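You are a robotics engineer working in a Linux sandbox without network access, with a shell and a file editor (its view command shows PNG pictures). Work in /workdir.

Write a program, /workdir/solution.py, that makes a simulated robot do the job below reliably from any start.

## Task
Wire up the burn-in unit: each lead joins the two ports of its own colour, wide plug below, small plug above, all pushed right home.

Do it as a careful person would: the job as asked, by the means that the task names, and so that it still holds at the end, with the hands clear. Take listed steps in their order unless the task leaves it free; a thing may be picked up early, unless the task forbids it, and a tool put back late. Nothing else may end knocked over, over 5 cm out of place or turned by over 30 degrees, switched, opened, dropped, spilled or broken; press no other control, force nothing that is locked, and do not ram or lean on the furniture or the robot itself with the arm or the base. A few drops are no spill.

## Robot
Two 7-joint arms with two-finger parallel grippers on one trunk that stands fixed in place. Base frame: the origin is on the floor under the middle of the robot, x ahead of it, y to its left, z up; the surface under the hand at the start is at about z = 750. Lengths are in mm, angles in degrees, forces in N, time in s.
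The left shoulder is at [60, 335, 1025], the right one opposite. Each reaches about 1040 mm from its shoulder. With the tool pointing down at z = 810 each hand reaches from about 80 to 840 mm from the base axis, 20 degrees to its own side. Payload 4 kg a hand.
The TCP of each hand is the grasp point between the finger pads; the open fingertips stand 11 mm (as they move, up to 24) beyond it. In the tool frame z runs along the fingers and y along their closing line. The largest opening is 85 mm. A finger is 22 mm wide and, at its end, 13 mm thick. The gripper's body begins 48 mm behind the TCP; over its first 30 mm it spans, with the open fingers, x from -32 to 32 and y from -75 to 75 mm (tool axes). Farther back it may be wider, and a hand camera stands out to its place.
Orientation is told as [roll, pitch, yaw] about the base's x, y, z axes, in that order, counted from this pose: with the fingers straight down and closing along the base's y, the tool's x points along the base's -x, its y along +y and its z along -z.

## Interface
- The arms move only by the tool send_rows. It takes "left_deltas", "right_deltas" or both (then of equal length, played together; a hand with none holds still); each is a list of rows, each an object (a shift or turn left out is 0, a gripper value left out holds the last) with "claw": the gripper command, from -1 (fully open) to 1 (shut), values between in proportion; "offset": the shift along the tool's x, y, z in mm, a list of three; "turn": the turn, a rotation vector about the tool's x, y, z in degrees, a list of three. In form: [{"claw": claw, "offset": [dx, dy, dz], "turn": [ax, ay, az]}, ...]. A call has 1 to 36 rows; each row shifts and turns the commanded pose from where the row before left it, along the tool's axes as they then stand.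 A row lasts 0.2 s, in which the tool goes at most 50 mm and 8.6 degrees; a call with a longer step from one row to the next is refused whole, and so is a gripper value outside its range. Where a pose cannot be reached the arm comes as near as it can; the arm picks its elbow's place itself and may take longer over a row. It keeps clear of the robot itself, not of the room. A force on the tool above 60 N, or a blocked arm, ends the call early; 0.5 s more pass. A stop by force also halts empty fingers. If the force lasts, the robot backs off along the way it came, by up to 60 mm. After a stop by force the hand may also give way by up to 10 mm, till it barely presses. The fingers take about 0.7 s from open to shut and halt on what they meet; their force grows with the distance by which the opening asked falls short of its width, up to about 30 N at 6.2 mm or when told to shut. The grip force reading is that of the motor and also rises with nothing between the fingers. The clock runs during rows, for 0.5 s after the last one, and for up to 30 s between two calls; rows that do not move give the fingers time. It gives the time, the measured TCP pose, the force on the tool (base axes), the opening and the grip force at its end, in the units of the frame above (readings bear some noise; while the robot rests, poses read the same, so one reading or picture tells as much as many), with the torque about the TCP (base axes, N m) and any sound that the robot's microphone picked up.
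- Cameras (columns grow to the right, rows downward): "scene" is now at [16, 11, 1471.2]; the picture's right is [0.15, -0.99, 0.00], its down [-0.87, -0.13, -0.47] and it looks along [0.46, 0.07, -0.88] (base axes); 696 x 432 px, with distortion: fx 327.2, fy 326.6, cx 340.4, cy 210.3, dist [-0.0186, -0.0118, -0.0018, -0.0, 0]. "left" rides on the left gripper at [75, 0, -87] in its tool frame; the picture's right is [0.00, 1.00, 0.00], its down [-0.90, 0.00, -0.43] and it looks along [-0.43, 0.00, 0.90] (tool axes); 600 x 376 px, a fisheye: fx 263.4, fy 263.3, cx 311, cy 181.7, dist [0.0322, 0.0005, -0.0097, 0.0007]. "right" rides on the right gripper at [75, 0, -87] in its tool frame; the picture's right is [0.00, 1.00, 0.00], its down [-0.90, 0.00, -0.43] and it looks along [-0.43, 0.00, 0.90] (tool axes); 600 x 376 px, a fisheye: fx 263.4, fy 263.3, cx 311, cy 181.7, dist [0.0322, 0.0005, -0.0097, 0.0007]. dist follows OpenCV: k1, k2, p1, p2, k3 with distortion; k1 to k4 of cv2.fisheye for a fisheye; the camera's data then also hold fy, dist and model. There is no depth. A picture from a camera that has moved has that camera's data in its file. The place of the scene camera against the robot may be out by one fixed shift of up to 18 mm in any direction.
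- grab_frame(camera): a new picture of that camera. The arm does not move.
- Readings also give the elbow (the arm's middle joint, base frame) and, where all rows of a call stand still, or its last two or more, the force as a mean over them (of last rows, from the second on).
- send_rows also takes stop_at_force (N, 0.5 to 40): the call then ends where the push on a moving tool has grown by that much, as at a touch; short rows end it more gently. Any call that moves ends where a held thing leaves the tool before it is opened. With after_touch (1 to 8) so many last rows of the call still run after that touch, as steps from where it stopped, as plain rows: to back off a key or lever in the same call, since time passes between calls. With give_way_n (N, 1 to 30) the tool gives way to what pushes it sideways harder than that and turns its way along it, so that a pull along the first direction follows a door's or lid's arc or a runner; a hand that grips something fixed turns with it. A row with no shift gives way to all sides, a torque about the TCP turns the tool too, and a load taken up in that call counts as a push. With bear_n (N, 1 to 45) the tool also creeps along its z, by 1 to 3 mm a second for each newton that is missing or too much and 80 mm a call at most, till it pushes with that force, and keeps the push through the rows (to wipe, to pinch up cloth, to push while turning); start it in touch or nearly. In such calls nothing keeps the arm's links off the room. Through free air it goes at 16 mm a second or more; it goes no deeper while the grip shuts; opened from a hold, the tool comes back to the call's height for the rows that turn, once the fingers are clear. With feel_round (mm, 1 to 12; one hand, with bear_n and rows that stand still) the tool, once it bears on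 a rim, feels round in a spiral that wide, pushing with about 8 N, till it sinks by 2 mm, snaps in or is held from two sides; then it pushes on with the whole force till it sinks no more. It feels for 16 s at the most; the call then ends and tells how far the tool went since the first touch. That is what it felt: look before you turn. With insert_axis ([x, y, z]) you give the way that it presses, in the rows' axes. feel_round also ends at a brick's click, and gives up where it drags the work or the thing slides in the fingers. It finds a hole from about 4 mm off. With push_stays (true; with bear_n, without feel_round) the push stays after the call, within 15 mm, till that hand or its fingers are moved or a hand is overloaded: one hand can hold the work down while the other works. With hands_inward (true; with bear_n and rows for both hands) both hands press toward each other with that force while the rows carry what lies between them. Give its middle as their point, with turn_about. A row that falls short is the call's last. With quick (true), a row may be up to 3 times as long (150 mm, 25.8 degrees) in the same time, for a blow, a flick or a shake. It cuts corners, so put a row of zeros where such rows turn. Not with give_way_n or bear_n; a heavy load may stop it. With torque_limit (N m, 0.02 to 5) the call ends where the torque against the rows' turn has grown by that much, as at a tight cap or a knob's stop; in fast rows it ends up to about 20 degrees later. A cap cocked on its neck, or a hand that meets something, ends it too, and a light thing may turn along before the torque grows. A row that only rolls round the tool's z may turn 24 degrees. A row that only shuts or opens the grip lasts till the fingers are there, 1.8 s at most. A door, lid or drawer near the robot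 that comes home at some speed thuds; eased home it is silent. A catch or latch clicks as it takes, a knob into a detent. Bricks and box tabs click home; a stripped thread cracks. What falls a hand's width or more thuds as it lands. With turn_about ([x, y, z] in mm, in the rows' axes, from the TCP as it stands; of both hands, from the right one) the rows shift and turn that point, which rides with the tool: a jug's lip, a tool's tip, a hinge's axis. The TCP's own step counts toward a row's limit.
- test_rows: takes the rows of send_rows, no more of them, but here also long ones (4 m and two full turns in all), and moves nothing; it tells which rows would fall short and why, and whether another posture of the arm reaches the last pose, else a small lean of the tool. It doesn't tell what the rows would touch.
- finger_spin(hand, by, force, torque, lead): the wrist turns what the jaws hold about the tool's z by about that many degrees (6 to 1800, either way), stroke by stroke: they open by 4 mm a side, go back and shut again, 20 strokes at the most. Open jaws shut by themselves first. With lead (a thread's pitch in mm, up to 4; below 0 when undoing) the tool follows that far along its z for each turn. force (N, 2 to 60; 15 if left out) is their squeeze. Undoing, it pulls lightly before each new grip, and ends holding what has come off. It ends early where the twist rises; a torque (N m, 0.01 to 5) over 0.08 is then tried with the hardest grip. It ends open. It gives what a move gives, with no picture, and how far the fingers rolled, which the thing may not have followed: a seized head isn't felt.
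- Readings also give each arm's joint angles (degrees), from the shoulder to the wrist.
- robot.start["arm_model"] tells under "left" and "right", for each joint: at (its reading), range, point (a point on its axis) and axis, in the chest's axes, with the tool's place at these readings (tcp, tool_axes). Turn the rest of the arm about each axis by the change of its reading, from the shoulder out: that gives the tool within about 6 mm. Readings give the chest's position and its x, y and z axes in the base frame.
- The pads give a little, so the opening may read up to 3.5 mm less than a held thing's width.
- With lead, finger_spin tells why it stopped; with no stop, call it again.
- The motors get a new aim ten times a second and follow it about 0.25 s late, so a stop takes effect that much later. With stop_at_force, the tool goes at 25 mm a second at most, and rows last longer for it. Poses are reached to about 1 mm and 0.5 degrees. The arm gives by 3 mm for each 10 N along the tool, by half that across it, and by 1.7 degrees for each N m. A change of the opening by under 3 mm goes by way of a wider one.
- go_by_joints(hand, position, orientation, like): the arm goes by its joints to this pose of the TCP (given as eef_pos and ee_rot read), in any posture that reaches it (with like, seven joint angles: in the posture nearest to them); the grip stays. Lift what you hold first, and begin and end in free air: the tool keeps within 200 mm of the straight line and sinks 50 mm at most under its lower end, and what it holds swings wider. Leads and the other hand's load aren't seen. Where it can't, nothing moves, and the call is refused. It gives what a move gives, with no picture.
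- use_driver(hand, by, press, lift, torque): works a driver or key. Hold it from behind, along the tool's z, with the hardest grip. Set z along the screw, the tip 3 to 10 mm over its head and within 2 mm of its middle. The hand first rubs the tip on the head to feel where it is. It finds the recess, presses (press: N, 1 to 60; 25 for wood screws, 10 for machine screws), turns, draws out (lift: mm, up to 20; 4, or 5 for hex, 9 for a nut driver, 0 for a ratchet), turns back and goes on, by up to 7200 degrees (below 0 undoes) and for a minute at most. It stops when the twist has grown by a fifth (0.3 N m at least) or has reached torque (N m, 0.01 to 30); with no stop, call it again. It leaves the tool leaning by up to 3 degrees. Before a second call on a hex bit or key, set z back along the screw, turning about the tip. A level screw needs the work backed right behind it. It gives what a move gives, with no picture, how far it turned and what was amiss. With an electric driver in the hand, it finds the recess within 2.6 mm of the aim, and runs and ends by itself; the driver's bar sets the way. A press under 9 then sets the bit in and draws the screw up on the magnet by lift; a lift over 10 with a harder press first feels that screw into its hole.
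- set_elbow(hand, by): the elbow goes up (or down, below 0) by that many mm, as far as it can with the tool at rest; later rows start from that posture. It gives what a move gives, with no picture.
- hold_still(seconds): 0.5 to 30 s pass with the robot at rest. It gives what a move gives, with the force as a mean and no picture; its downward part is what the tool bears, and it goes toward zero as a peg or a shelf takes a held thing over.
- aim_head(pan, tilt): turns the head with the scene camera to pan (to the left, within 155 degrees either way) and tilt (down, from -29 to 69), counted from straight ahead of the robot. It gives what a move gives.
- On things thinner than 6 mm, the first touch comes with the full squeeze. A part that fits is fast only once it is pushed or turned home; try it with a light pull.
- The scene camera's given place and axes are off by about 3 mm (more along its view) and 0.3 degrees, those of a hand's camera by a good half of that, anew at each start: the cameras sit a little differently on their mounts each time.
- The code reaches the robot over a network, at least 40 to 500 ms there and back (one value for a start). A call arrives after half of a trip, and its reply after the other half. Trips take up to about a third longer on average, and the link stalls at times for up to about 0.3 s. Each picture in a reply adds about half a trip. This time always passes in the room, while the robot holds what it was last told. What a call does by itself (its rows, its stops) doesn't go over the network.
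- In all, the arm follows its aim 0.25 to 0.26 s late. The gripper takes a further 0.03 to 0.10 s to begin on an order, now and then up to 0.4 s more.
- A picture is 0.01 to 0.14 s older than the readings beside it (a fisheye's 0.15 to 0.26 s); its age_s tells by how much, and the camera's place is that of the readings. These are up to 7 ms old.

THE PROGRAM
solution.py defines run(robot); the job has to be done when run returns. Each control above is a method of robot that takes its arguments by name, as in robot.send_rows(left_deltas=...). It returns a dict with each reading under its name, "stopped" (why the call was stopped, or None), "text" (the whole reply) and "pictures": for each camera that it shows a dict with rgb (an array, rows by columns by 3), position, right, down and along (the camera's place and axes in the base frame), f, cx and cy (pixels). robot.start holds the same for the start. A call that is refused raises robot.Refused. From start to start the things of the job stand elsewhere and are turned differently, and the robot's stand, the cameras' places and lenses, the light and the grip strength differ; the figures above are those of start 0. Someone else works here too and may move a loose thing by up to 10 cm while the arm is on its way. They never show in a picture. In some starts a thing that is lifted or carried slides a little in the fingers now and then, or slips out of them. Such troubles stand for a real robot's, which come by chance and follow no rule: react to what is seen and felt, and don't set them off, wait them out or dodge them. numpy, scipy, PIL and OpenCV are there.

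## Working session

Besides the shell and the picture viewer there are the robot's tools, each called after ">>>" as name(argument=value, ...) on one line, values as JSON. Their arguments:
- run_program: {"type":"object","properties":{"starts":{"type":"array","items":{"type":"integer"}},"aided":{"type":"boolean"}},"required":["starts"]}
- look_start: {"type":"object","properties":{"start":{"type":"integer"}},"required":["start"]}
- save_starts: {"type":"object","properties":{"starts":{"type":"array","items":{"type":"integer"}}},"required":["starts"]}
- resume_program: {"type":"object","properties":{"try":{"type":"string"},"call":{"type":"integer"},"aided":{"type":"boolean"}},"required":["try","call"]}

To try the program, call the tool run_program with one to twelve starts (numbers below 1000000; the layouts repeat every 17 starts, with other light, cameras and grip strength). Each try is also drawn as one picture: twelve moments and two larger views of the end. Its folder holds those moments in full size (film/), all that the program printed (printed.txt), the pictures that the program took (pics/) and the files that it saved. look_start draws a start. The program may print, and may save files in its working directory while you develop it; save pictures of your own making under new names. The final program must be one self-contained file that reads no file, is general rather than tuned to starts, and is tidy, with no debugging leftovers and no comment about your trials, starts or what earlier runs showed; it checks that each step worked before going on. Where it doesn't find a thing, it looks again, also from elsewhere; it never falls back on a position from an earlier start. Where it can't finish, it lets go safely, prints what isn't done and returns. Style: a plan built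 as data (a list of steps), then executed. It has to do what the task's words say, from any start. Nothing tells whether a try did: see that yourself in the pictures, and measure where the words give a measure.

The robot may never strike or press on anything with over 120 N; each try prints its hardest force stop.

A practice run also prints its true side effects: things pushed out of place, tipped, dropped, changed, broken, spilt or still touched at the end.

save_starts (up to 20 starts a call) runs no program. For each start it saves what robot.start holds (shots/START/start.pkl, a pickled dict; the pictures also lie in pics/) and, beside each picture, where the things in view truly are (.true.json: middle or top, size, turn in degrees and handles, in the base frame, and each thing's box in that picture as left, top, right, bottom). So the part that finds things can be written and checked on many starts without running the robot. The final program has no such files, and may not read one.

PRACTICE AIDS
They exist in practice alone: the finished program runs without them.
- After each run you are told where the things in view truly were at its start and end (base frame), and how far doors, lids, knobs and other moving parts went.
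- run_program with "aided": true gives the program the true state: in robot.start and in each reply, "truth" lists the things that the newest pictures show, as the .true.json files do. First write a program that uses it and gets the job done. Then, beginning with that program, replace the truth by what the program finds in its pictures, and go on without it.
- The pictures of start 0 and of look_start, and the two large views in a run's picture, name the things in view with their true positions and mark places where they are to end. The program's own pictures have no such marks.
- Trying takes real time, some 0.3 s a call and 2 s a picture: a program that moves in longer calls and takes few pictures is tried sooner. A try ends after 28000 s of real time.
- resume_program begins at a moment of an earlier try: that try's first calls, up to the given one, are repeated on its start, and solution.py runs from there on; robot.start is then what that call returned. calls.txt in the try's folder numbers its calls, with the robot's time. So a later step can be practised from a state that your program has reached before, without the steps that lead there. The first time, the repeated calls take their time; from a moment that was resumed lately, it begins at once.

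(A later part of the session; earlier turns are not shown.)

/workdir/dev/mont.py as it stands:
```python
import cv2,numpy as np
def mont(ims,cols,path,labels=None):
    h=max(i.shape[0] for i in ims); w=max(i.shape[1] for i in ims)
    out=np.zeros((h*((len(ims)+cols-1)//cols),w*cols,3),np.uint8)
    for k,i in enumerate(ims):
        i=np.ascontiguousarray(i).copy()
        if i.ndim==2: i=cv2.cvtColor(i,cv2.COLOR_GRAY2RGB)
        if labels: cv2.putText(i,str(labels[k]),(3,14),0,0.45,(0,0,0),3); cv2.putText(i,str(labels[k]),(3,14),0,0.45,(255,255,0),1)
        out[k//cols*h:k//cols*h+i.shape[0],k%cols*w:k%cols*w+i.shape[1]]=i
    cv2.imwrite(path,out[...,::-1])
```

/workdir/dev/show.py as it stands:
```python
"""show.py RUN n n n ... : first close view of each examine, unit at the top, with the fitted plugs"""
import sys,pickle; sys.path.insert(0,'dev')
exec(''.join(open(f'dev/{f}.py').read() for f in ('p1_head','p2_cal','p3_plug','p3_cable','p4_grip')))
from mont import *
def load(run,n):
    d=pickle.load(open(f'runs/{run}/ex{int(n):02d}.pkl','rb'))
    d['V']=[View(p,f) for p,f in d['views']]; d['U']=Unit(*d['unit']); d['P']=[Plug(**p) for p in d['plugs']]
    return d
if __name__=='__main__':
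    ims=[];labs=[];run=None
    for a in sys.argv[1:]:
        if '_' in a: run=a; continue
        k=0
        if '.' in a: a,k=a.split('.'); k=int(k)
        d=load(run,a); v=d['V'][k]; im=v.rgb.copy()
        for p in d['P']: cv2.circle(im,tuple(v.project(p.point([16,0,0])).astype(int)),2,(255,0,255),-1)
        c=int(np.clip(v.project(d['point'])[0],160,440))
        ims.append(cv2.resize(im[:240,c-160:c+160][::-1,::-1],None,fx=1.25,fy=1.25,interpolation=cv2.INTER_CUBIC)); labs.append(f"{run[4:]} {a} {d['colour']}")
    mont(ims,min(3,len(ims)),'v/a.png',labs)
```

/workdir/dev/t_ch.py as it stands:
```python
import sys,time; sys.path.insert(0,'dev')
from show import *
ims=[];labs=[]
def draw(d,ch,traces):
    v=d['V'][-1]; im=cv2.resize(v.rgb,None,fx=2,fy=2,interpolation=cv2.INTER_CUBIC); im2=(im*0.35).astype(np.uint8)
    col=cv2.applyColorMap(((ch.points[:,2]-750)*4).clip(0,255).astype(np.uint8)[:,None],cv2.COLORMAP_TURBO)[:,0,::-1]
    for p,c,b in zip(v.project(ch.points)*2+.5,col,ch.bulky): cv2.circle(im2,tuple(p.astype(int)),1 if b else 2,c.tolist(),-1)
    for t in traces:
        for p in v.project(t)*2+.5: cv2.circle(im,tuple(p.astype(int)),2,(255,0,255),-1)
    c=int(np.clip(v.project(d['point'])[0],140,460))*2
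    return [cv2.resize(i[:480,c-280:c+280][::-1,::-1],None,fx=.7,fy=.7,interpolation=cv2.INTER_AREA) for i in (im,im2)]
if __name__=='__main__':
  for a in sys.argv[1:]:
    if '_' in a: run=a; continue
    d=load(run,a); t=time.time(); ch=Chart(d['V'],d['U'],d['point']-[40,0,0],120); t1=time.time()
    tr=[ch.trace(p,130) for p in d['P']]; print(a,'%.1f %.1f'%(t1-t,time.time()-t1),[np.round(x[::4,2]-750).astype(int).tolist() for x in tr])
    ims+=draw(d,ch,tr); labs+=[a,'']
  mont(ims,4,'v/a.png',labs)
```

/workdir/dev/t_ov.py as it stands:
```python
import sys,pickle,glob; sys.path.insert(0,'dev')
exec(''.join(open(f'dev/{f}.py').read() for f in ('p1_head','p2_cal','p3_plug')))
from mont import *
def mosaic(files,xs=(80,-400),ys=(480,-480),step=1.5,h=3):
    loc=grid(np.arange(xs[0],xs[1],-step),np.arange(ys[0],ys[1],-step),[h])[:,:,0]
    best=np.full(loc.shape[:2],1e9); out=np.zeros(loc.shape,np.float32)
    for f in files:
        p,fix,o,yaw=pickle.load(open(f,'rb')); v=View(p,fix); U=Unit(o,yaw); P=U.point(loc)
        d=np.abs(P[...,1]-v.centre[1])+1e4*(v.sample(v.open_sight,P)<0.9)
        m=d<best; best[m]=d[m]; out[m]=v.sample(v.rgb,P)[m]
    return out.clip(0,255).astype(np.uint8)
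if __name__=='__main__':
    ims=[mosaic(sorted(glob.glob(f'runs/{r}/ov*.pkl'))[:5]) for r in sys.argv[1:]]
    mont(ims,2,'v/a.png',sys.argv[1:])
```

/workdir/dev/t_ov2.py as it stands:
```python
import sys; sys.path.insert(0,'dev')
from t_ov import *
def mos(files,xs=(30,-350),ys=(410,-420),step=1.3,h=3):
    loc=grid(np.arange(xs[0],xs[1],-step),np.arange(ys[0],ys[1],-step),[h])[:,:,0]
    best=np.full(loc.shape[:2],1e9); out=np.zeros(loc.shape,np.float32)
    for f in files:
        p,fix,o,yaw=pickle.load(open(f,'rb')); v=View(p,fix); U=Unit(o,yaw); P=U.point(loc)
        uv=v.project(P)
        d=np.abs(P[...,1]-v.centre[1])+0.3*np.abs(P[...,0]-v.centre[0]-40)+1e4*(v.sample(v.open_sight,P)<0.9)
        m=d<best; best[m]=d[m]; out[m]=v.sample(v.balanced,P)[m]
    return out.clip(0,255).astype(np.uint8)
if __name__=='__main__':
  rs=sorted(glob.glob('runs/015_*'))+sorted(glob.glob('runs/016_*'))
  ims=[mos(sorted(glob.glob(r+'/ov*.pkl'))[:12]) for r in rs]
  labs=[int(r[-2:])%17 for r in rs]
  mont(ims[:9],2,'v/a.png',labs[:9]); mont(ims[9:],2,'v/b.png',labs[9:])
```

>>> run_program(starts=[34,38,39,41,42,45,46,48])

```text
start 34: the program ran to its end; ended at 1892 s after 1252 calls; force stops 0; side effects: none; picture: runs/019_start34/film.png
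truly, at the start (base frame, mm): red test lead middle [240.0, 340.0, 752.0]; red wide plug middle [352.0, 356.0, 754.0], turned -92.0 degrees; red small plug middle [351.0, 316.0, 753.0], turned -92.0 degrees; black test lead middle [336.0, 344.0, 754.0]; black wide plug middle [447.0, 325.0, 754.0], turned -113.0 degrees; black small plug middle [431.0, 288.0, 753.0], turned -113.0 degrees; white test lead middle [331.0, 195.0, 752.0]; white wide plug middle [435.0, 229.0, 754.0], turned -75.0 degrees; white small plug middle [446.0, 190.0, 753.0], turned -75.0 degrees; orange test lead middle [284.0, 146.0, 752.0]; orange wide plug middle [395.0, 168.0, 754.0], turned -89.0 degrees; orange small plug middle [396.0, 128.0, 753.0], turned -89.0 degrees; yellow test lead middle [296.0, 58.0, 752.0]; yellow wide plug middle [404.0, 94.0, 754.0], turned -82.0 degrees; yellow small plug middle [410.0, 54.0, 753.0], turned -82.0 degrees; purple test lead middle [256.0, -46.0, 752.0]
truly, at the end (base frame, mm): red test lead middle [422.0, 335.0, 800.0]; red wide plug middle [483.0, 265.0, 782.0], turned -90.0 degrees; red small plug middle [538.0, 335.0, 842.0], turned -90.0 degrees; black test lead middle [434.0, 137.0, 788.0]; black wide plug middle [482.0, 195.0, 782.0], turned -90.0 degrees; black small plug middle [538.0, 125.0, 842.0], turned -90.0 degrees; white test lead middle [416.0, 244.0, 785.0]; white wide plug middle [482.0, 335.0, 782.0], turned -90.0 degrees; white small plug middle [538.0, 195.0, 842.0], turned -90.0 degrees; orange test lead middle [434.0, -36.0, 791.0]; orange wide plug middle [483.0, 55.0, 782.0], turned -90.0 degrees; orange small plug middle [538.0, -85.0, 842.0], turned -90.0 degrees; yellow test lead middle [423.0, 215.0,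 801.0]; yellow wide plug middle [483.0, 125.0, 782.0], turned -90.0 degrees; yellow small plug middle [538.0, 265.0, 842.0], turned -90.0 degrees; purple test lead middle [380.0, -120.0, 758.0]
Not done: these plugs are not right home: purple small

start 38: the program ran to its end; ended at 2396 s after 1407 calls; force stops 0; side effects: none; picture: runs/019_start38/film.png
truly, at the start (base frame, mm): red test lead middle [455.0, 218.0, 752.0]; red wide plug middle [559.0, 263.0, 754.0], turned -77.0 degrees; red small plug middle [568.0, 224.0, 753.0], turned -77.0 degrees; black test lead middle [401.0, 92.0, 752.0]; black wide plug middle [497.0, 153.0, 754.0], turned -68.0 degrees; black small plug middle [512.0, 116.0, 753.0], turned -68.0 degrees; white test lead middle [479.0, 112.0, 755.0]; white wide plug middle [590.0, 99.0, 754.0], turned -107.0 degrees; white small plug middle [579.0, 61.0, 753.0], turned -107.0 degrees; orange test lead middle [436.0, -56.0, 753.0]; orange wide plug middle [535.0, 5.0, 754.0], turned -66.0 degrees; orange small plug middle [543.0, -31.0, 753.0], turned -69.0 degrees; yellow test lead middle [464.0, -111.0, 753.0]; yellow wide plug middle [575.0, -96.0, 754.0], turned -89.0 degrees; yellow small plug middle [575.0, -136.0, 753.0], turned -92.0 degrees; purple test lead middle [431.0, -221.0, 752.0]
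truly, at the end (base frame, mm): red test lead middle [578.0, 187.0, 793.0]; red wide plug middle [632.0, 115.0, 782.0], turned -90.0 degrees; red small plug middle [688.0, 185.0, 842.0], turned -90.0 degrees; black test lead middle [571.0, -7.0, 781.0]; black wide plug middle [632.0, 45.0, 782.0], turned -90.0 degrees; black small plug middle [688.0, -25.0, 842.0], turned -90.0 degrees; white test lead middle [564.0, 95.0, 786.0]; white wide plug middle [632.0, 185.0, 782.0], turned -90.0 degrees; white small plug middle [688.0, 45.0, 842.0], turned -90.0 degrees; orange test lead middle [557.0, -180.0, 776.0]; orange wide plug middle [633.0, -95.0, 782.0], turned -90.0 degrees; orange small plug middle [680.0, -243.0, 812.0], turned -106.0 degrees; yellow test lead middle [497.0, -12.0, 760.0]; yellow wide plug middle [631.0, -25.0, 782.0], turned -89.0 degrees; yellow small plug middle [493.0, -138.0, 754.0], turned -167.0 degrees; purple test lead middle [575.0, -287.0, 783.0]
Not done: these plugs are not right home: orange small, yellow small

start 39: the program ran to its end; ended at 2447 s after 1441 calls; force stops 0; side effects: none; picture: runs/019_start39/film.png
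truly, at the start (base frame, mm): red test lead middle [392.0, 367.0, 752.0]; red wide plug middle [505.0, 373.0, 754.0], turned -97.0 degrees; red small plug middle [500.0, 333.0, 753.0], turned -97.0 degrees; black test lead middle [334.0, 287.0, 752.0]; black wide plug middle [447.0, 281.0, 754.0], turned -103.0 degrees; black small plug middle [438.0, 242.0, 753.0], turned -103.0 degrees; white test lead middle [326.0, 170.0, 753.0]; white wide plug middle [423.0, 218.0, 754.0], turned 125.0 degrees; white small plug middle [436.0, 158.0, 755.0], turned 79.0 degrees; orange test lead middle [379.0, 125.0, 752.0]; orange wide plug middle [491.0, 144.0, 754.0], turned -90.0 degrees; orange small plug middle [489.0, 104.0, 753.0], turned -90.0 degrees; yellow test lead middle [367.0, -21.0, 754.0]; yellow wide plug middle [476.0, 9.0, 754.0], turned -90.0 degrees; yellow small plug middle [480.0, -34.0, 754.0], turned -83.0 degrees; purple test lead middle [397.0, -25.0, 753.0]
truly, at the end (base frame, mm): red test lead middle [477.0, 284.0, 791.0]; red wide plug middle [533.0, 215.0, 782.0], turned -90.0 degrees; red small plug middle [588.0, 285.0, 842.0], turned -90.0 degrees; black test lead middle [498.0, 73.0, 788.0]; black wide plug middle [533.0, 145.0, 782.0], turned -90.0 degrees; black small plug middle [588.0, 75.0, 842.0], turned -90.0 degrees; white test lead middle [478.0, 189.0, 790.0]; white wide plug middle [533.0, 285.0, 782.0], turned 90.0 degrees; white small plug middle [588.0, 145.0, 842.0], turned 90.0 degrees; orange test lead middle [484.0, -81.0, 796.0]; orange wide plug middle [533.0, 5.0, 782.0], turned -90.0 degrees; orange small plug middle [588.0, -135.0, 842.0], turned -90.0 degrees; yellow test lead middle [496.0, 99.0, 824.0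]; yellow wide plug middle [532.0, 74.0, 782.0], turned -89.0 degrees; yellow small plug middle [588.0, 215.0, 842.0], turned -90.0 degrees; purple test lead middle [480.0, -11.0, 782.0]
Not done: these plugs are not right home: purple small

start 41: the program ran to its end; ended at 2717 s after 1760 calls; force stops 0; side effects: none; picture: runs/019_start41/film.png
truly, at the start (base frame, mm): red test lead middle [259.0, 408.0, 752.0]; red wide plug middle [362.0, 362.0, 754.0], turned -124.0 degrees; red small plug middle [340.0, 329.0, 753.0], turned -124.0 degrees; black test lead middle [288.0, 206.0, 753.0]; black wide plug middle [381.0, 275.0, 754.0], turned -62.0 degrees; black small plug middle [394.0, 237.0, 753.0], turned -63.0 degrees; white test lead middle [247.0, 138.0, 752.0]; white wide plug middle [355.0, 158.0, 754.0], turned -94.0 degrees; white small plug middle [361.0, 119.0, 753.0], turned -91.0 degrees; orange test lead middle [337.0, 141.0, 754.0]; orange wide plug middle [448.0, 143.0, 754.0], turned -100.0 degrees; orange small plug middle [442.0, 103.0, 753.0], turned -100.0 degrees; yellow test lead middle [303.0, 42.0, 752.0]; yellow wide plug middle [410.0, 5.0, 754.0], turned -119.0 degrees; yellow small plug middle [391.0, -30.0, 753.0], turned -119.0 degrees; purple test lead middle [280.0, -146.0, 753.0]
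truly, at the end (base frame, mm): red test lead middle [432.0, 288.0, 786.0]; red wide plug middle [483.0, 215.0, 782.0], turned -90.0 degrees; red small plug middle [538.0, 285.0, 842.0], turned -90.0 degrees; black test lead middle [414.0, 103.0, 785.0]; black wide plug middle [482.0, 145.0, 782.0], turned -90.0 degrees; black small plug middle [537.0, 75.0, 842.0], turned -90.0 degrees; white test lead middle [399.0, 188.0, 765.0]; white wide plug middle [483.0, 285.0, 782.0], turned 90.0 degrees; white small plug middle [331.0, 190.0, 757.0], turned -158.0 degrees; orange test lead middle [462.0, -89.0, 783.0]; orange wide plug middle [482.0, 5.0, 782.0], turned 90.0 degrees; orange small plug middle [538.0, -135.0, 842.0], turned -90.0 degrees; yellow test lead middle [426.0, 168.0, 793.0]; yellow wide plug middle [483.0, 75.0, 782.0], turned -90.0 degrees; yellow small plug middle [538.0, 215.0, 842.0], turned -90.0 degrees; purple test lead middle [391.0, -168.0, 768.0]
Not done: these plugs are not right home: purple small, white small

start 42: the program ran to its end; ended at 1793 s after 1455 calls; force stops 0; side effects: none; picture: runs/019_start42/film.png
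truly, at the start (base frame, mm): red test lead middle [325.0, 275.0, 753.0]; red wide plug middle [427.0, 334.0, 754.0], turned -66.0 degrees; red small plug middle [431.0, 294.0, 753.0], turned -68.0 degrees; black test lead middle [294.0, 235.0, 753.0]; black wide plug middle [406.0, 236.0, 754.0], turned -96.0 degrees; black small plug middle [403.0, 198.0, 753.0], turned -99.0 degrees; white test lead middle [296.0, 57.0, 753.0]; white wide plug middle [382.0, 127.0, 754.0], turned -61.0 degrees; white small plug middle [404.0, 97.0, 753.0], turned -63.0 degrees; orange test lead middle [320.0, 19.0, 752.0]; orange wide plug middle [427.0, 49.0, 754.0], turned -80.0 degrees; orange small plug middle [434.0, 11.0, 753.0], turned -84.0 degrees; yellow test lead middle [307.0, -83.0, 752.0]; yellow wide plug middle [402.0, -34.0, 754.0], turned -60.0 degrees; yellow small plug middle [422.0, -68.0, 753.0], turned -60.0 degrees; purple test lead middle [264.0, -136.0, 752.0]
truly, at the end (base frame, mm): red test lead middle [454.0, 146.0, 797.0]; red wide plug middle [483.0, 165.0, 782.0], turned -90.0 degrees; red small plug middle [538.0, 235.0, 842.0], turned -90.0 degrees; black test lead middle [448.0, 46.0, 787.0]; black wide plug middle [482.0, 95.0, 782.0], turned -90.0 degrees; black small plug middle [537.0, 25.0, 842.0], turned -90.0 degrees; white test lead middle [416.0, 142.0, 786.0]; white wide plug middle [483.0, 235.0, 782.0], turned -90.0 degrees; white small plug middle [538.0, 95.0, 842.0], turned -90.0 degrees; orange test lead middle [440.0, -136.0, 790.0]; orange wide plug middle [483.0, -45.0, 782.0], turned -90.0 degrees; orange small plug middle [538.0, -185.0, 842.0], turned -90.0 degrees; yellow test lead middle [424.0, 114.0, 793.0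]; yellow wide plug middle [482.0, 25.0, 782.0], turned -90.0 degrees; yellow small plug middle [538.0, 165.0, 842.0], turned -90.0 degrees; purple test lead middle [412.0, -37.0, 771.0]
Not done: these plugs are not right home: green wide, green small, purple wide, purple small

start 45: the program ran to its end; ended at 1524 s after 1112 calls; force stops 0; side effects: none; picture: runs/019_start45/film.png
truly, at the start (base frame, mm): red test lead middle [318.0, 389.0, 752.0]; red wide plug middle [429.0, 409.0, 754.0], turned -90.0 degrees; red small plug middle [429.0, 369.0, 753.0], turned -90.0 degrees; black test lead middle [273.0, 246.0, 754.0]; black wide plug middle [363.0, 316.0, 754.0], turned -63.0 degrees; black small plug middle [382.0, 280.0, 754.0], turned -63.0 degrees; white test lead middle [336.0, 280.0, 752.0]; white wide plug middle [449.0, 294.0, 754.0], turned -92.0 degrees; white small plug middle [446.0, 254.0, 753.0], turned -93.0 degrees; orange test lead middle [305.0, 191.0, 752.0]; orange wide plug middle [415.0, 164.0, 754.0], turned -111.0 degrees; orange small plug middle [398.0, 128.0, 753.0], turned -116.0 degrees; yellow test lead middle [282.0, 79.0, 752.0]; yellow wide plug middle [395.0, 77.0, 754.0], turned -101.0 degrees; yellow small plug middle [388.0, 38.0, 753.0], turned -101.0 degrees; purple test lead middle [303.0, -84.0, 752.0]
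truly, at the end (base frame, mm): red test lead middle [429.0, 338.0, 791.0]; red wide plug middle [483.0, 265.0, 782.0], turned -90.0 degrees; red small plug middle [538.0, 335.0, 842.0], turned -90.0 degrees; black test lead middle [233.0, 245.0, 752.0]; black wide plug middle [261.0, 375.0, 754.0], turned -30.0 degrees; black small plug middle [370.0, 228.0, 753.0], turned -86.0 degrees; white test lead middle [416.0, 243.0, 783.0]; white wide plug middle [483.0, 335.0, 782.0], turned -90.0 degrees; white small plug middle [538.0, 195.0, 842.0], turned -90.0 degrees; orange test lead middle [439.0, -39.0, 805.0]; orange wide plug middle [483.0, 55.0, 782.0], turned -90.0 degrees; orange small plug middle [538.0, -85.0, 842.0], turned -90.0 degrees; yellow test lead middle [423.0, 216.0, 798.0]; yellow wide plug middle [483.0, 125.0, 782.0], turned -90.0 degrees; yellow small plug middle [538.0, 265.0, 842.0], turned -90.0 degrees; purple test lead middle [421.0, -134.0, 781.0]
Not done: these plugs are not right home: black wide, black small

start 46: the program ran to its end; ended at 3079 s after 1793 calls; force stops 0; side effects: none; picture: runs/019_start46/film.png
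truly, at the start (base frame, mm): red test lead middle [300.0, 234.0, 752.0]; red wide plug middle [410.0, 261.0, 754.0], turned -86.0 degrees; red small plug middle [413.0, 221.0, 753.0], turned -86.0 degrees; black test lead middle [379.0, 285.0, 753.0]; black wide plug middle [492.0, 279.0, 754.0], turned -106.0 degrees; black small plug middle [481.0, 240.0, 753.0], turned -106.0 degrees; white test lead middle [313.0, 132.0, 752.0]; white wide plug middle [415.0, 182.0, 754.0], turned -74.0 degrees; white small plug middle [426.0, 144.0, 753.0], turned -74.0 degrees; orange test lead middle [375.0, 53.0, 752.0]; orange wide plug middle [479.0, 98.0, 754.0], turned -77.0 degrees; orange small plug middle [488.0, 60.0, 753.0], turned -77.0 degrees; yellow test lead middle [366.0, -17.0, 752.0]; yellow wide plug middle [477.0, 4.0, 754.0], turned -89.0 degrees; yellow small plug middle [478.0, -36.0, 753.0], turned -89.0 degrees; purple test lead middle [377.0, -134.0, 752.0]
truly, at the end (base frame, mm): red test lead middle [442.0, 293.0, 761.0]; red wide plug middle [532.0, 215.0, 782.0], turned -90.0 degrees; red small plug middle [382.0, 220.0, 762.0], turned -178.0 degrees; black test lead middle [469.0, 134.0, 820.0]; black wide plug middle [532.0, 145.0, 782.0], turned -90.0 degrees; black small plug middle [588.0, 75.0, 842.0], turned -90.0 degrees; white test lead middle [488.0, 178.0, 799.0]; white wide plug middle [532.0, 285.0, 782.0], turned -90.0 degrees; white small plug middle [588.0, 145.0, 841.0], turned -90.0 degrees; orange test lead middle [419.0, -4.0, 758.0]; orange wide plug middle [532.0, 5.0, 781.0], turned -90.0 degrees; orange small plug middle [522.0, 16.0, 753.0], turned -69.0 degrees; yellow test lead middle [477.0, 148.0, 818.0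]; yellow wide plug middle [532.0, 75.0, 782.0], turned -90.0 degrees; yellow small plug middle [588.0, 215.0, 842.0], turned -90.0 degrees; purple test lead middle [475.0, -187.0, 782.0]
Not done: these plugs are not right home: red small, orange small

start 48: the program ran to its end; ended at 2318 s after 1567 calls; force stops 0; side effects: none; picture: runs/019_start48/film.png
truly, at the start (base frame, mm): red test lead middle [278.0, 171.0, 752.0]; red wide plug middle [387.0, 201.0, 754.0], turned -85.0 degrees; red small plug middle [391.0, 161.0, 753.0], turned -85.0 degrees; black test lead middle [202.0, -11.0, 750.0]; black wide plug middle [312.0, 18.0, 754.0], turned -85.0 degrees; black small plug middle [315.0, -22.0, 753.0], turned -85.0 degrees; white test lead middle [336.0, 34.0, 753.0]; white wide plug middle [449.0, 36.0, 754.0], turned -101.0 degrees; white small plug middle [441.0, -4.0, 753.0], turned -101.0 degrees; orange test lead middle [319.0, -81.0, 754.0]; orange wide plug middle [426.0, -44.0, 754.0], turned -88.0 degrees; orange small plug middle [433.0, -80.0, 753.0], turned -81.0 degrees; yellow test lead middle [328.0, -111.0, 753.0]; yellow wide plug middle [438.0, -142.0, 754.0], turned -112.0 degrees; yellow small plug middle [419.0, -177.0, 753.0], turned -116.0 degrees; purple test lead middle [293.0, -280.0, 752.0]
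truly, at the end (base frame, mm): red test lead middle [429.0, 137.0, 791.0]; red wide plug middle [483.0, 65.0, 782.0], turned -90.0 degrees; red small plug middle [538.0, 135.0, 842.0], turned -90.0 degrees; black test lead middle [425.0, -59.0, 778.0]; black wide plug middle [483.0, -5.0, 782.0], turned -90.0 degrees; black small plug middle [538.0, -75.0, 842.0], turned -90.0 degrees; white test lead middle [414.0, 46.0, 783.0]; white wide plug middle [482.0, 135.0, 782.0], turned -90.0 degrees; white small plug middle [538.0, -5.0, 842.0], turned -90.0 degrees; orange test lead middle [416.0, -72.0, 780.0]; orange wide plug middle [483.0, -145.0, 782.0], turned -90.0 degrees; orange small plug middle [338.0, -52.0, 757.0], turned -1.0 degrees; yellow test lead middle [431.0, -5.0, 804.0]; yellow wide plug middle [483.0, -75.0, 782.0], turned -90.0 degrees; yellow small plug middle [538.0, 65.0, 842.0], turned -90.0 degrees; purple test lead middle [426.0, -338.0, 782.0]
Not done: these plugs are not right home: orange small
```

```bash
cd /workdir; cat > dev/lg.sh <<'EOF'
#!/bin/bash
# lg.sh RUN : the log without the routine lines
grep -v "! \(left\|right\) \[\]" /workdir/runs/$1/log.txt | sed 's/^\[[0-9]* \([0-9]*\)s\]/\1/' | cut -c1-170
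EOF
chmod +x dev/lg.sh; dev/lg.sh 019_start34; grep "! " runs/019_start34/log.txt | head -3
```

```text
68 unit True (490.3,89.5,750.0) -0.07 wrbyobpgrywbbgop
96 SURVEY red(-141,266) bla(-45,236) whi(-47,99) ora(-97,37) yel(-83,-37) pur(-125,-127) blu(-114,-214) gre(7,-359)
96 order ['black', 'white', 'red', 'yellow', 'blue', 'purple', 'green', 'orange']
107 ex1 green small (20,-398,3) y16 p-0 r0 sc0.69 NO GRIP
126 ex2 blue small (-114,-214,3) y13 p-0 r0 sc0.77 | r drag b130 sl0 o16 z0.4 c0.14 ok w2.5
149 ex3 purple small (-126,-127,3) y16 p-0 r0 sc0.81 | r drag b138 sl0 o16 z0.4 c0.02 ok w2.6
184 ex4 yellow small (-83,-37,3) y9 p-0 r0 sc0.87 | l drag b138 sl0 o16 z0.4 c0.02 ok w1.5
212 ex5 red small (-143,225,3) y-2 p0 r0 sc0.76 | l drag b42 sl0 o16 z0.4 c1.53 ok w2.8
238 ex6 black wide (-71,249,7) y-33 p5 r4 sc0.62 | l drag b-8 sl0 o23 z3.7 c3.83 ok w16.0
263 ex7 white small (-46,99,3) y15 p-0 r0 sc0.92 | l drag b26 sl0 o16 z0.8 c2.03 ok w2.7
288 ex8 orange small (-98,38,5) y1 p4 r2 sc0.87 | l drag b138 sl0 o16 z0.4 c0.02 ok w2.2
325 SURVEY red(-161,312) bla(-110,263) whi(-85,142) ora(-157,73) yel(-155,-6) pur(-159,-94) blu(-159,-182) gre(7,-359)
332 ex9 green small (20,-398,3) y16 p-0 r0 sc0.70 NO GRIP
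362 ex10 black small (-110,264,5) y-33 p4 r9 sc0.61 | l drag b-8 sl0 o19 z3.2 c3.90 ok w12.9
386 ex11 white wide (-85,142,4) y-14 p0 r0 sc0.90 | l drag b52 sl0 o16 z0.4 c1.26 ok w2.8
419 SURVEY red(-143,266) bla(-181,205) whi(-153,102) ora(-159,73) yel(-155,-6) pur(-159,-94) blu(-159,-182) gre(7,-359)
426 ex12 green small (20,-398,3) y16 p-0 r0 sc0.71 NO GRIP
452 ex14 black (77,303,5) nothing
473 ex15 black wide (-181,208,6) y-21 p7 r-2 sc0.60 | l plug b4 sl-18 o23 z3.7 c0.57 ok w16.3
513 ex16 black small (-118,194,8) y30 p6 r-89 sc0.61 | l SHIFT b4 sl0 o14 z3.2 c1.70 ok w6.9
544 ex17 black small (-111,232,3) y76 p-0 r0 sc0.72 | l plug b4 sl0 o19 z1.0 c0.00 ok w12.4
592 ex18 white wide (-157,141,4) y-11 p0 r0 sc0.93 | l plug b4 sl0 o23 z3.7 c0.14 ok w16.2
640 ex19 white small (-130,109,3) y-66 p0 r0 sc0.91 | l plug b4 sl0 o19 z1.0 c0.00 ok w12.4
681 ex20 red wide (-141,269,4) y16 p-0 r0 sc0.89 | l plug b4 sl0 o23 z1.0 c0.00 ok w15.9
728 ex21 red small (-164,309,3) y103 p-0 r0 sc0.88 | l plug b4 sl0 o19 z1.0 c0.30 ok w12.0
772 ex22 yellow wide (-155,-6,4) y5 p-0 r0 sc0.91 | l plug b4 sl0 o23 z1.0 c0.02 ok w16.1
821 ex23 yellow small (-97,-87,3) y-53 p0 r0 sc0.90 | l plug b4 sl0 o19 z1.0 c0.14 ok w12.5
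873 ex24 blue wide (-159,-182,4) y8 p-0 r0 sc0.80 | r plug b4 sl0 o23 z1.0 c0.00 ok w16.1
919 ex25 blue small (-126,-240,3) y-63 p0 r0 sc0.80 | r plug b4 sl0 o19 z1.0 c0.00 ok w12.8
964 ex26 purple wide (-160,-94,4) y7 p-0 r0 sc0.84 | r plug b4 sl0 o23 z1.0 c0.01 ok w16.2
1007 ex27 purple small (-29,-155,3) y33 p-0 r0 sc0.81 | r SHIFT b50 sl0 o16 z22.1 c2.14 ok w2.3
1009     SNAG (-78,-176,48) (2.6,-0.5,-0.4) w2.3
1034 ex28 purple small (-28,-155,3) y33 p-0 r0 sc0.80 | r SHIFT b50 sl0 o16 z13.9 c2.09 ok w2.1
1036     SNAG (-77,-175,40) (2.9,-0.2,0.9) w2.1
1061 ex29 purple small (-28,-155,3) y33 p-0 r0 sc0.78 | r SHIFT b58 sl0 o16 z12.4 c2.12 ok w2.1
1063     SNAG (-84,-175,39) (3.5,0.9,1.4) w2.1
1088 ex30 purple small (-28,-154,3) y33 p-0 r0 sc0.80 | r SHIFT b66 sl0 o16 z11.8 c2.17 ok w2.4
1089     SNAG (-91,-177,39) (2.4,-0.7,0.1) w2.4
1114 ex31 purple small (-28,-154,3) y34 p-0 r0 sc0.77 | r SHIFT b74 sl0 o16 z6.4 c2.22 ok w1.6
1116     SNAG (-97,-178,39) (3.6,1.2,-0.1) w1.6
1141 ex32 purple small (-28,-154,3) y34 p-0 r0 sc0.77 | r SHIFT b42 sl0 o10 z12.8 c2.25 ok w2.0
1142     SNAG (-68,-176,38) (2.3,-1.3,0.6) w2.0
1168 ex33 green wide (6,-359,4) y16 p-0 r0 sc0.76 | r plug b4 sl0 o23 z1.0 c0.00 ok w16.2
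1212 ex34 green small (21,-392,3) y-21 p0 r0 sc0.74 | r plug b9 sl0 o19 z1.0 c0.25 ok w12.8
1267 ex35 orange wide (-159,73,4) y2 p-0 r0 sc0.91 | l plug b4 sl0 o23 z1.0 c0.00 ok w16.2
1323 ex36 orange small (-107,16,5) y104 p2 r-1 sc0.69 | l plug b4 sl-36 o19 z3.1 c1.33 ok w12.6
1362 seats pur-w(2.0,-0.2) gre-w(0.2,0.8) ora-s(0.5,0.0) pur-sNONE
1379     PRESS AGAIN purple wide 2.0
1382 seats pur-w(1.2,-0.5) gre-w(0.2,0.8) ora-s(-0.5,-0.2) pur-sNONE
1397 seats ora-w(0.0,0.0) blu-w(-0.2,0.2) blu-s(-0.2,0.8) gre-s(-0.2,0.0)
1400 seats bla-w(0.5,-0.2) yel-w(0.2,0.0) whi-s(-1.2,0.5) bla-s(0.0,-0.2)
1405 seats whi-w(0.5,-0.2) red-w(0.2,-0.2) red-s(0.2,0.5) yel-s(-1.2,-0.2)
1439 ex37 purple small (-27,-154,3) y33 p-0 r0 sc0.73 | r SHIFT b98 sl0 o16 z4.0 c2.36 ok w2.0
1441     SNAG (-120,-180,39) (1.9,0.3,0.0) w2.0
1470 ex38 purple small (-26,-154,6) y35 p1 r-3 sc0.75 | r SHIFT b90 sl0 o16 z13.0 c2.33 ok w2.4
1471     SNAG (-108,-185,38) (1.7,-0.2,0.8) w2.4
1501 ex39 purple small (-25,-154,3) y34 p-0 r0 sc0.75 | r SHIFT b82 sl0 o16 z8.0 c2.36 ok w2.1
1502     SNAG (-100,-186,39) (3.2,0.3,0.7) w2.1
1531 ex40 purple small (-26,-154,5) y35 p2 r-3 sc0.75 | r SHIFT b98 sl0 o16 z7.1 c2.36 ok w2.5
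1533     SNAG (-115,-190,39) (2.7,0.1,0.6) w2.5
1559 ex41 purple small (-25,-154,3) y35 p-0 r0 sc0.76 | r SHIFT b90 sl0 o16 z10.9 c2.39 ok w2.4
1561     SNAG (-106,-191,39) (1.9,0.4,0.5) w2.4
1588 ex42 purple small (-26,-154,3) y35 p-0 r0 sc0.76 | r SHIFT b82 sl0 o16 z12.8 c2.37 ok w2.9
1589     SNAG (-98,-190,39) (3.4,0.3,0.8) w2.9
1600 seats pur-w(1.8,-1.0) gre-w(0.0,0.8) ora-s(1.2,-0.2) pur-sNONE
1623     PRESS AGAIN purple wide 1.75
1626 seats pur-w(0.5,-0.8) gre-w(0.0,0.8) ora-s(0.2,-0.2) pur-sNONE
1640 seats ora-w(0.0,-0.2) blu-w(0.5,0.5) blu-s(0.0,0.8) gre-s(-0.2,0.0)
1644 seats bla-w(0.5,-1.2) yel-w(0.0,0.0) whi-s(-1.0,0.5) bla-s(0.0,0.0)
1648 seats whi-w(0.5,0.0) red-w(0.2,0.2) red-s(0.0,0.2) yel-s(-1.2,0.2)
1677 ex43 purple small (-25,-153,3) y37 p-0 r0 sc0.77 | r SHIFT b90 sl0 o16 z10.4 c2.33 ok w2.4
1678     SNAG (-107,-189,38) (2.1,1.4,0.8) w2.4
1702 ex44 purple small (-24,-153,3) y36 p-0 r0 sc0.79 | r SHIFT b82 sl0 o16 z13.7 c2.34 ok w2.4
1703     SNAG (-97,-190,39) (2.8,0.1,0.5) w2.4
1732 ex45 purple small (-25,-153,3) y37 p-0 r0 sc0.75 | r SHIFT b98 sl0 o16 z8.1 c2.36 ok w2.2
1734     SNAG (-112,-194,39) (2.9,0.3,-0.3) w2.2
1759 ex46 purple small (-24,-153,5) y38 p1 r-4 sc0.76 | r SHIFT b90 sl0 o16 z14.4 c2.31 ok w2.4
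1761     SNAG (-102,-194,39) (3.6,0.8,0.7) w2.4
1790 ex47 purple small (-24,-154,3) y38 p-0 r0 sc0.76 | r SHIFT b106 sl0 o16 z6.2 c2.41 ok w1.7
1792     SNAG (-117,-199,39) (2.8,0.7,-1.3) w1.7
1816 ex48 purple small (-24,-154,3) y38 p-0 r0 sc0.78 | r SHIFT b98 sl0 o16 z12.7 c2.37 ok w2.5
1818     SNAG (-107,-199,39) (2.6,0.9,0.9) w2.5
1828 seats pur-w(1.8,-5.2) gre-w(0.2,0.5) ora-s(1.8,-0.5) pur-sNONE
1850     PRESS AGAIN purple wide 1.75
1863     PRESS AGAIN orange small 1.75
1866 seats pur-w(0.0,-1.2) gre-w(-0.2,0.8) ora-s(0.5,0.2) pur-sNONE
1880 seats ora-w(-0.2,0.0) blu-w(0.2,0.8) blu-s(-0.2,1.0) gre-s(-0.2,0.0)
1884 seats bla-w(0.8,1.2) yel-w(0.0,0.5) whi-s(-1.5,0.0) bla-s(-0.2,0.0)
1887 seats whi-w(0.8,0.2) red-w(0.5,0.2) red-s(0.2,0.8) yel-s(-1.5,0.0)
[90 147s]     ! right [] stopped in row 4 (right hand): the force on the tool changed by as muc (0.7,-0.3,0.6)
[199 242s]     ! left [] stopped in row 4 (left hand): the force on the tool changed by as much (0.4,-0.2,0.7)
[220 261s]     ! left [] stopped in row 4 (left hand): the force on the tool changed by as much (-0.3,0.0,-0.4)
```

```bash
cd /workdir; python3 dev/show.py 019_start34 26.2 27.2 27.0 28.2 16.2 1.2; cat > dev/t_sv.py <<'EOF'
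import sys; sys.path.insert(0,'dev')
from t_ov2 import *
ims=[];labs=[]
for a in sys.argv[1:]:
    a,*ks=a.split(':'); F=sorted(glob.glob(f'runs/{a}/sv*.pkl')); G=[F[i:i+5] for i in range(0,len(F),5)]
    for k in ks or [-1]: ims.append(mos(G[int(k)],xs=(10,-260),step=1.3)); labs.append(f'{a} {k}/{len(G)}')
mont(ims,2,'v/b.png',labs)
EOF
python3 dev/t_sv.py 019_start{34,38,39,41,42,45,46,48}
```

```text
(no output)
```

View /workdir/v/a.png

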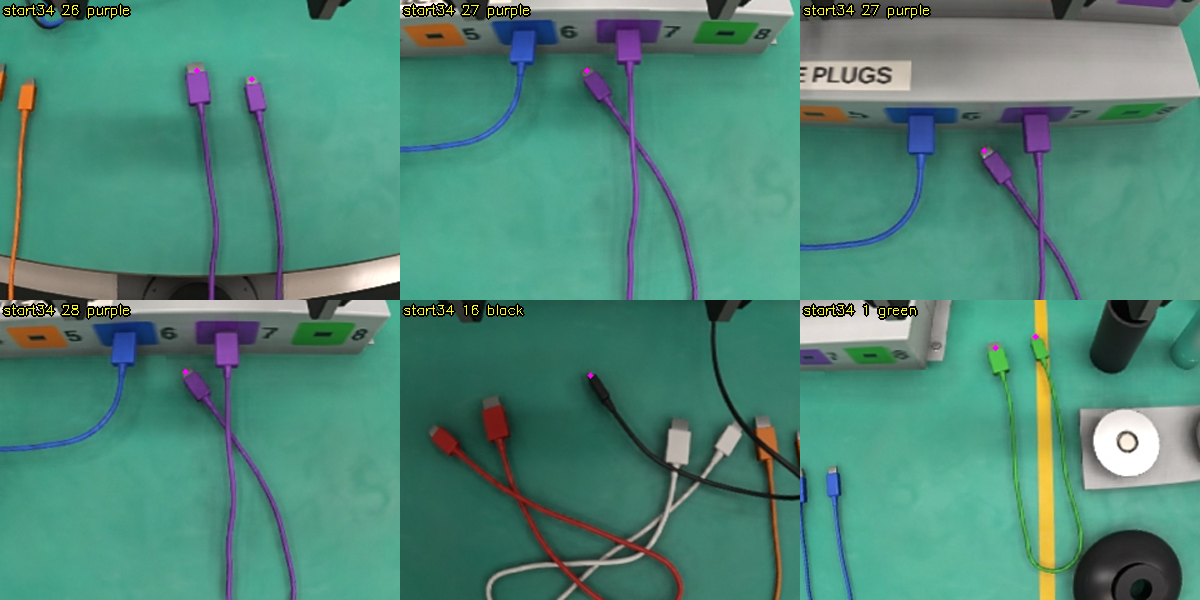

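View /workdir/v/b.png

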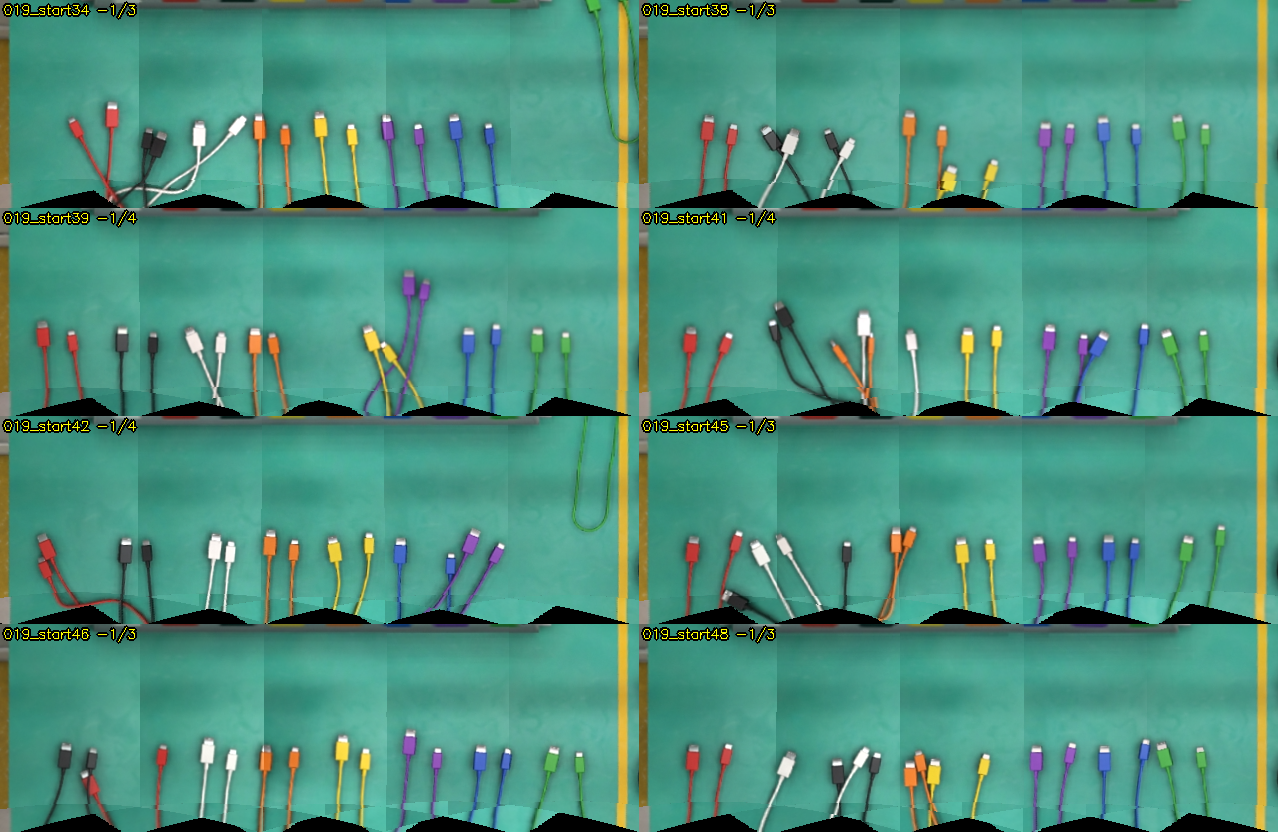

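```bash
cd /workdir; cat > dev/lg.sh <<'EOF'
#!/bin/bash
# lg.sh RUN [max]: the log without the routine lines
grep -v "! \(left\|right\) \[\]" /workdir/runs/$1/log.txt | grep -v "drag b.* ok\|unit True\|order" | awk '!/seats/ || /NONE/' | sed 's/^\[[0-9]* \([0-9]*\)s\]/\1/; s/ p-\?0 r0//; s/ sl0//; s/| . plug b4 o[0-9]* z[13].[07] c0\.[0-4][0-9] ok w.*/./' | cut -c1-150 | head -${2:-60}
EOF
for s in 38 39; do echo == $s; dev/lg.sh 019_start$s 48; done
```

```text
== 38
104 SURVEY red(-75,283) whi(-53,160) bla(-129,175) ora(-101,27) yel(-69,-75) pur(-99,-157) blu(-41,-219) gre(-137,-327)
376 SURVEY red(-159,321) whi(-177,213) bla(-172,237) ora(-153,60) yel(-33,-400) pur(-127,-119) blu(-161,-194) gre(-159,-292)
423 ex10 yellow (-33,-400,5) nothing
452 ex11 yellow small (-214,-47,6) y-18 p5 r2 sc0.87 | r drag b138 o16 z40.1 c0.02 FAIL w0.2
484 SURVEY red(-161,321) whi(-177,213) bla(-170,238) ora(-153,59) yel(-213,-46) pur(-167,-149) blu(-161,-193) gre(-161,-292)
506 ex12 black wide (-171,237,4) y34 sc0.52 | l plug b4 sl12 o23 z1.0 c1.01 ok w15.9
548 ex13 black small (-164,126,3) y6 sc0.48 | l plug b4 sl18 o19 z1.0 c1.33 ok w12.4
596 ex14 white wide (-175,143,4) y-20 sc0.85 .
647 ex15 white small (-180,91,3) y-90 sc0.91 .
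691 ex16 red wide (-160,321,4) y-7 sc0.89 | l plug b4 sl-24 o23 z1.0 c0.62 ok w15.9
744 ex17 red small (-85,266,3) y65 sc0.88 .
796 ex18 yellow wide (-224,9,7) y-20 p6 r6 sc0.88 | r plug b4 sl-12 o23 z3.5 c0.82 ok w16.2
852 ex19 yellow small (-201,-93,3) y-91 sc0.88 | r SHIFT b26 o16 z0.4 c1.88 ok w2.4
894 ex20 yellow small (-151,-77,3) y-87 sc0.89 | r SHIFT b4 o19 z1.0 c1.83 ok w12.1
931 ex21 yellow small (-150,-76,3) y-84 sc0.89 | r SHIFT b26 o16 z0.4 c1.88 ok w2.4
968 ex22 yellow small (-151,-76,3) y-82 sc0.90 | r SHIFT b34 o16 z0.4 c1.93 ok w2.4
1006 ex23 yellow small (-150,-75,3) y-80 sc0.89 | r SHIFT b-8 o19 z1.0 c1.97 ok w12.8
1045 ex24 yellow small (-150,-75,3) y-79 sc0.89 | r SHIFT b42 o16 z0.4 c1.98 ok w2.4
1079 ex25 blue wide (-161,-194,4) y3 sc0.76 .
1128 ex26 blue small (-135,-248,3) y-67 sc0.78 .
1176 ex27 purple wide (-168,-118,4) y-4 sc0.85 | r plug b4 sl-18 o23 z1.0 c0.49 ok w15.9
1225 ex28 purple small (-30,-205,3) y-1 sc0.80 | r SHIFT b26 o16 z0.4 c1.88 ok w2.1
1259 ex29 purple small (-129,-249,3) y-39 sc0.85 .
1301 ex30 green wide (-160,-292,4) y9 sc0.73 .
1350 ex31 green small (-87,-364,3) y-52 sc0.71 .
1397 ex32 orange wide (-153,59,4) y-9 sc0.88 .
1452 ex33 orange small (-118,-107,6) y-54 p6 r-2 sc0.86 | r SHIFT b58 o16 z0.4 c2.43 ok w3.0
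1488 ex34 orange small (-142,-109,5) y-54 p8 r-1 sc0.87 | r SHIFT b-8 o19 z2.3 c2.03 ok w12.3
1519 ex35 orange small (-148,-116,6) y-67 p11 r-4 sc0.87 | r SHIFT b-8 o19 z2.7 c2.08 ok w12.2
1557 ex36 orange small (-149,-121,5) y-67 p7 r-3 sc0.87 | r plug b4 o19 z4.9 c2.11 ok w12.3
1576     push (1.5,0.1,1.2)  w 0.1 (0.2,0.1,-0.4) 
1580     PUSH FAILED w 0.1
1681 ex37 orange (-21,-163,5) nothing
1701 NOT FOUND orange small
1716     push (28.8,0.6,0.1)  w 0.1 (-12.1,-0.9,2.1) unstopped
1720     PRESS AGAIN orange small 8.75
1734     push (28.8,0.3,0.7)  w 0.0 (-13.0,-2.0,3.8) unstopped
1738     PRESS AGAIN orange small 9.0
1767 seats whi-w(0.5,0.0) red-w(0.0,-0.5) red-s(0.2,0.0) yel-sNONE
1802 ex38 yellow small (-124,-136,5) y-66 p7 r0 sc0.88 | r SHIFT b58 o16 z0.4 c2.09 ok w1.4
1846 ex39 yellow small (-147,-75,3) y-64 sc0.89 | r SHIFT b26 o16 z0.4 c1.88 ok w2.4
1882 ex40 yellow small (-150,-75,3) y-68 sc0.89 | r SHIFT b34 o16 z0.4 c1.93 ok w2.3
1916 ex41 yellow small (-150,-76,3) y-68 sc0.90 | r SHIFT b42 o16 z0.4 c1.98 ok w2.3
1954 ex42 yellow small (-151,-76,3) y-70 sc0.90 | r SHIFT b50 o16 z0.4 c2.04 ok w2.6
1994 ex43 yellow small (-153,-76,3) y-73 sc0.89 | r SHIFT b58 o16 z0.4 c2.09 ok w2.2
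2022     push (28.8,-0.7,0.3)  w 0.0 (-12.2,-2.1,1.5) unstopped
2026     PRESS AGAIN orange small 9.0
2040     push (29.0,-0.3,0.2)  w 0.3 (-13.5,-1.8,4.0) unstopped
== 39
102 SURVEY red(-39,334) bla(-95,241) whi(-107,119) ora(-53,104) pur(-45,-112) yel(-63,-75) blu(-91,-203) gre(-45,-320)
214 ex4 purple wide (-92,-121,4) y-1 sc0.79 | r drag b68 o10 z0.4 c1.61 FAIL w0.0
360 SURVEY red(-87,302) bla(-135,207) whi(-165,158) ora(-139,59) pur(-91,-122) yel(-159,-66) blu(-157,-233) gre(-89,-280)
414 ex10 purple wide (-93,-121,4) y0 sc0.81 | r drag b156 o10 z0.4 c0.77 FAIL w0.0
535 SURVEY red(-159,355) bla(-163,253) whi(-165,158) ora(-167,79) pur(-91,-122) yel(-161,-69) blu(-157,-233) gre(-165,-288)
560 ex14 purple wide (-92,-122,4) y-0 sc0.81 | r drag b156 o10 z0.4 c0.69 FAIL w0.0
588 SURVEY red(-157,354) bla(-163,253) whi(-165,157) ora(-167,80) pur(-91,-122) yel(-163,-73) blu(-157,-233) gre(-165,-288)
608 ex15 black wide (-165,252,4) y-1 sc0.69 .
649 ex16 black small (-84,194,3) y72 sc0.73 .
696 ex17 white wide (-164,158,4) y23 sc0.91 | l plug b4 sl6 o23 z1.0 c0.39 ok w15.9
752 ex18 white small (-128,124,3) y-90 sc0.91 .
796 ex19 red wide (-158,354,4) y5 sc0.89 .
847 ex20 red small (-104,299,3) y80 sc0.89 .
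893 ex21 yellow wide (-163,-72,4) y19 sc0.88 | l plug b4 sl18 o23 z1.0 c0.93 ok w16.1
965 ex22 yellow small (-178,-109,6) y8 p3 r-8 sc0.87 | l plug b4 sl36 o19 z3.7 c2.64 ok w13.1
992     push (10.7,-2.0,0.1)  w 12.9 (-5.1,0.1,0.4) 
1010     FEEL (583.1,216.1,858.3)  w 12.9 (-7.8,0.0,0.4) unstopped
1014     PUSH FAILED w 12.9
1083 ex23 yellow small (-159,-89,6) y-2 p8 r3 sc0.89 | l plug b4 o19 z4.4 c0.00 ok w12.4
1129 ex24 purple (-91,-122,5) nothing
1172 ex25 purple wide (-84,-38,4) y-63 sc0.85 .
1206 ex26 purple (-32,32,5) nothing
1256 ex27 purple (-55,-24,5) nothing
1292 NOT FOUND purple small
1313 ex28 orange wide (-167,81,4) y3 sc0.87 | l SHIFT b36 o10 z0.4 c2.01 ok w3.0
1343 ex29 orange wide (-168,82,4) y0 sc0.87 | l SHIFT b28 o10 z0.4 c1.96 ok w2.8
1373 ex30 orange wide (-168,82,4) y1 sc0.88 | l SHIFT b44 o16 z0.4 c1.99 ok w2.8
1403 ex31 orange wide (-168,83,4) y0 sc0.88 | l SHIFT b52 o16 z0.4 c2.05 ok w2.9
1432 ex32 orange wide (-169,83,4) y1 sc0.88 | l SHIFT b60 o16 z0.4 c2.10 ok w2.4
1463 ex33 orange wide (-168,83,4) y1 sc0.88 | l SHIFT b68 o16 z0.4 c2.15 ok w2.6
1498 ex34 blue wide (-166,-198,4) y-1 sc0.78 .
1549 ex35 blue small (-132,-240,3) y-69 sc0.78 .
1594 ex36 green wide (-166,-288,4) y-1 sc0.73 .
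1642 ex37 green small (-144,-342,3) y-60 sc0.73 .
1675 seats pur-w(0.2,0.5) gre-w(0.2,0.2) ora-sNONE pur-sNONE
1679 seats ora-wNONE blu-w(-0.2,-0.2) blu-s(-0.2,0.5) gre-s(0.0,-0.2)
1717 ex38 purple (-32,30,5) nothing
1765 ex39 purple (-57,-25,5) nothing
1801 NOT FOUND purple small
1824 ex40 orange wide (-169,84,4) y0 sc0.90 | l SHIFT b28 o16 z0.4 c1.89 ok w2.3
1855 ex41 orange wide (-170,84,4) y-1 sc0.89 | l SHIFT b36 o16 z0.4 c1.94 ok w2.6
1886 ex42 orange wide (-170,83,4) y-0 sc0.88 | l SHIFT b44 o16 z0.4 c1.99 ok w2.8
1915 ex43 orange wide (-169,83,4) y1 sc0.89 | l SHIFT b52 o16 z0.4 c2.05 ok w2.6
1946 ex44 orange wide (-168,82,4) y1 sc0.88 | l SHIFT b60 o16 z0.4 c2.10 ok w2.9
1976 ex45 orange wide (-168,83,4) y1 sc0.88 | l SHIFT b68 o16 z0.4 c2.15 ok w3.0
1996 seats pur-w(0.2,0.0) gre-w(-0.2,1.0) ora-sNONE pur-sNONE
1999 seats ora-wNONE blu-w(0.2,0.0) blu-s(-0.2,0.2) gre-s(0.0,-0.2)
2060 ex46 purple (-42,59,5) nothing
```

```bash
cd /workdir; python3 dev/t_gr.py 019_start38 21 33 35 36 38 019_start39 4 10 22 25 28 32 41; cp v/a.png v/b.png; python3 dev/show.py 019_start39 24.2 26.2 27.2 019_start38 11.2 37.2 19.2
```

```text
(no output)
```

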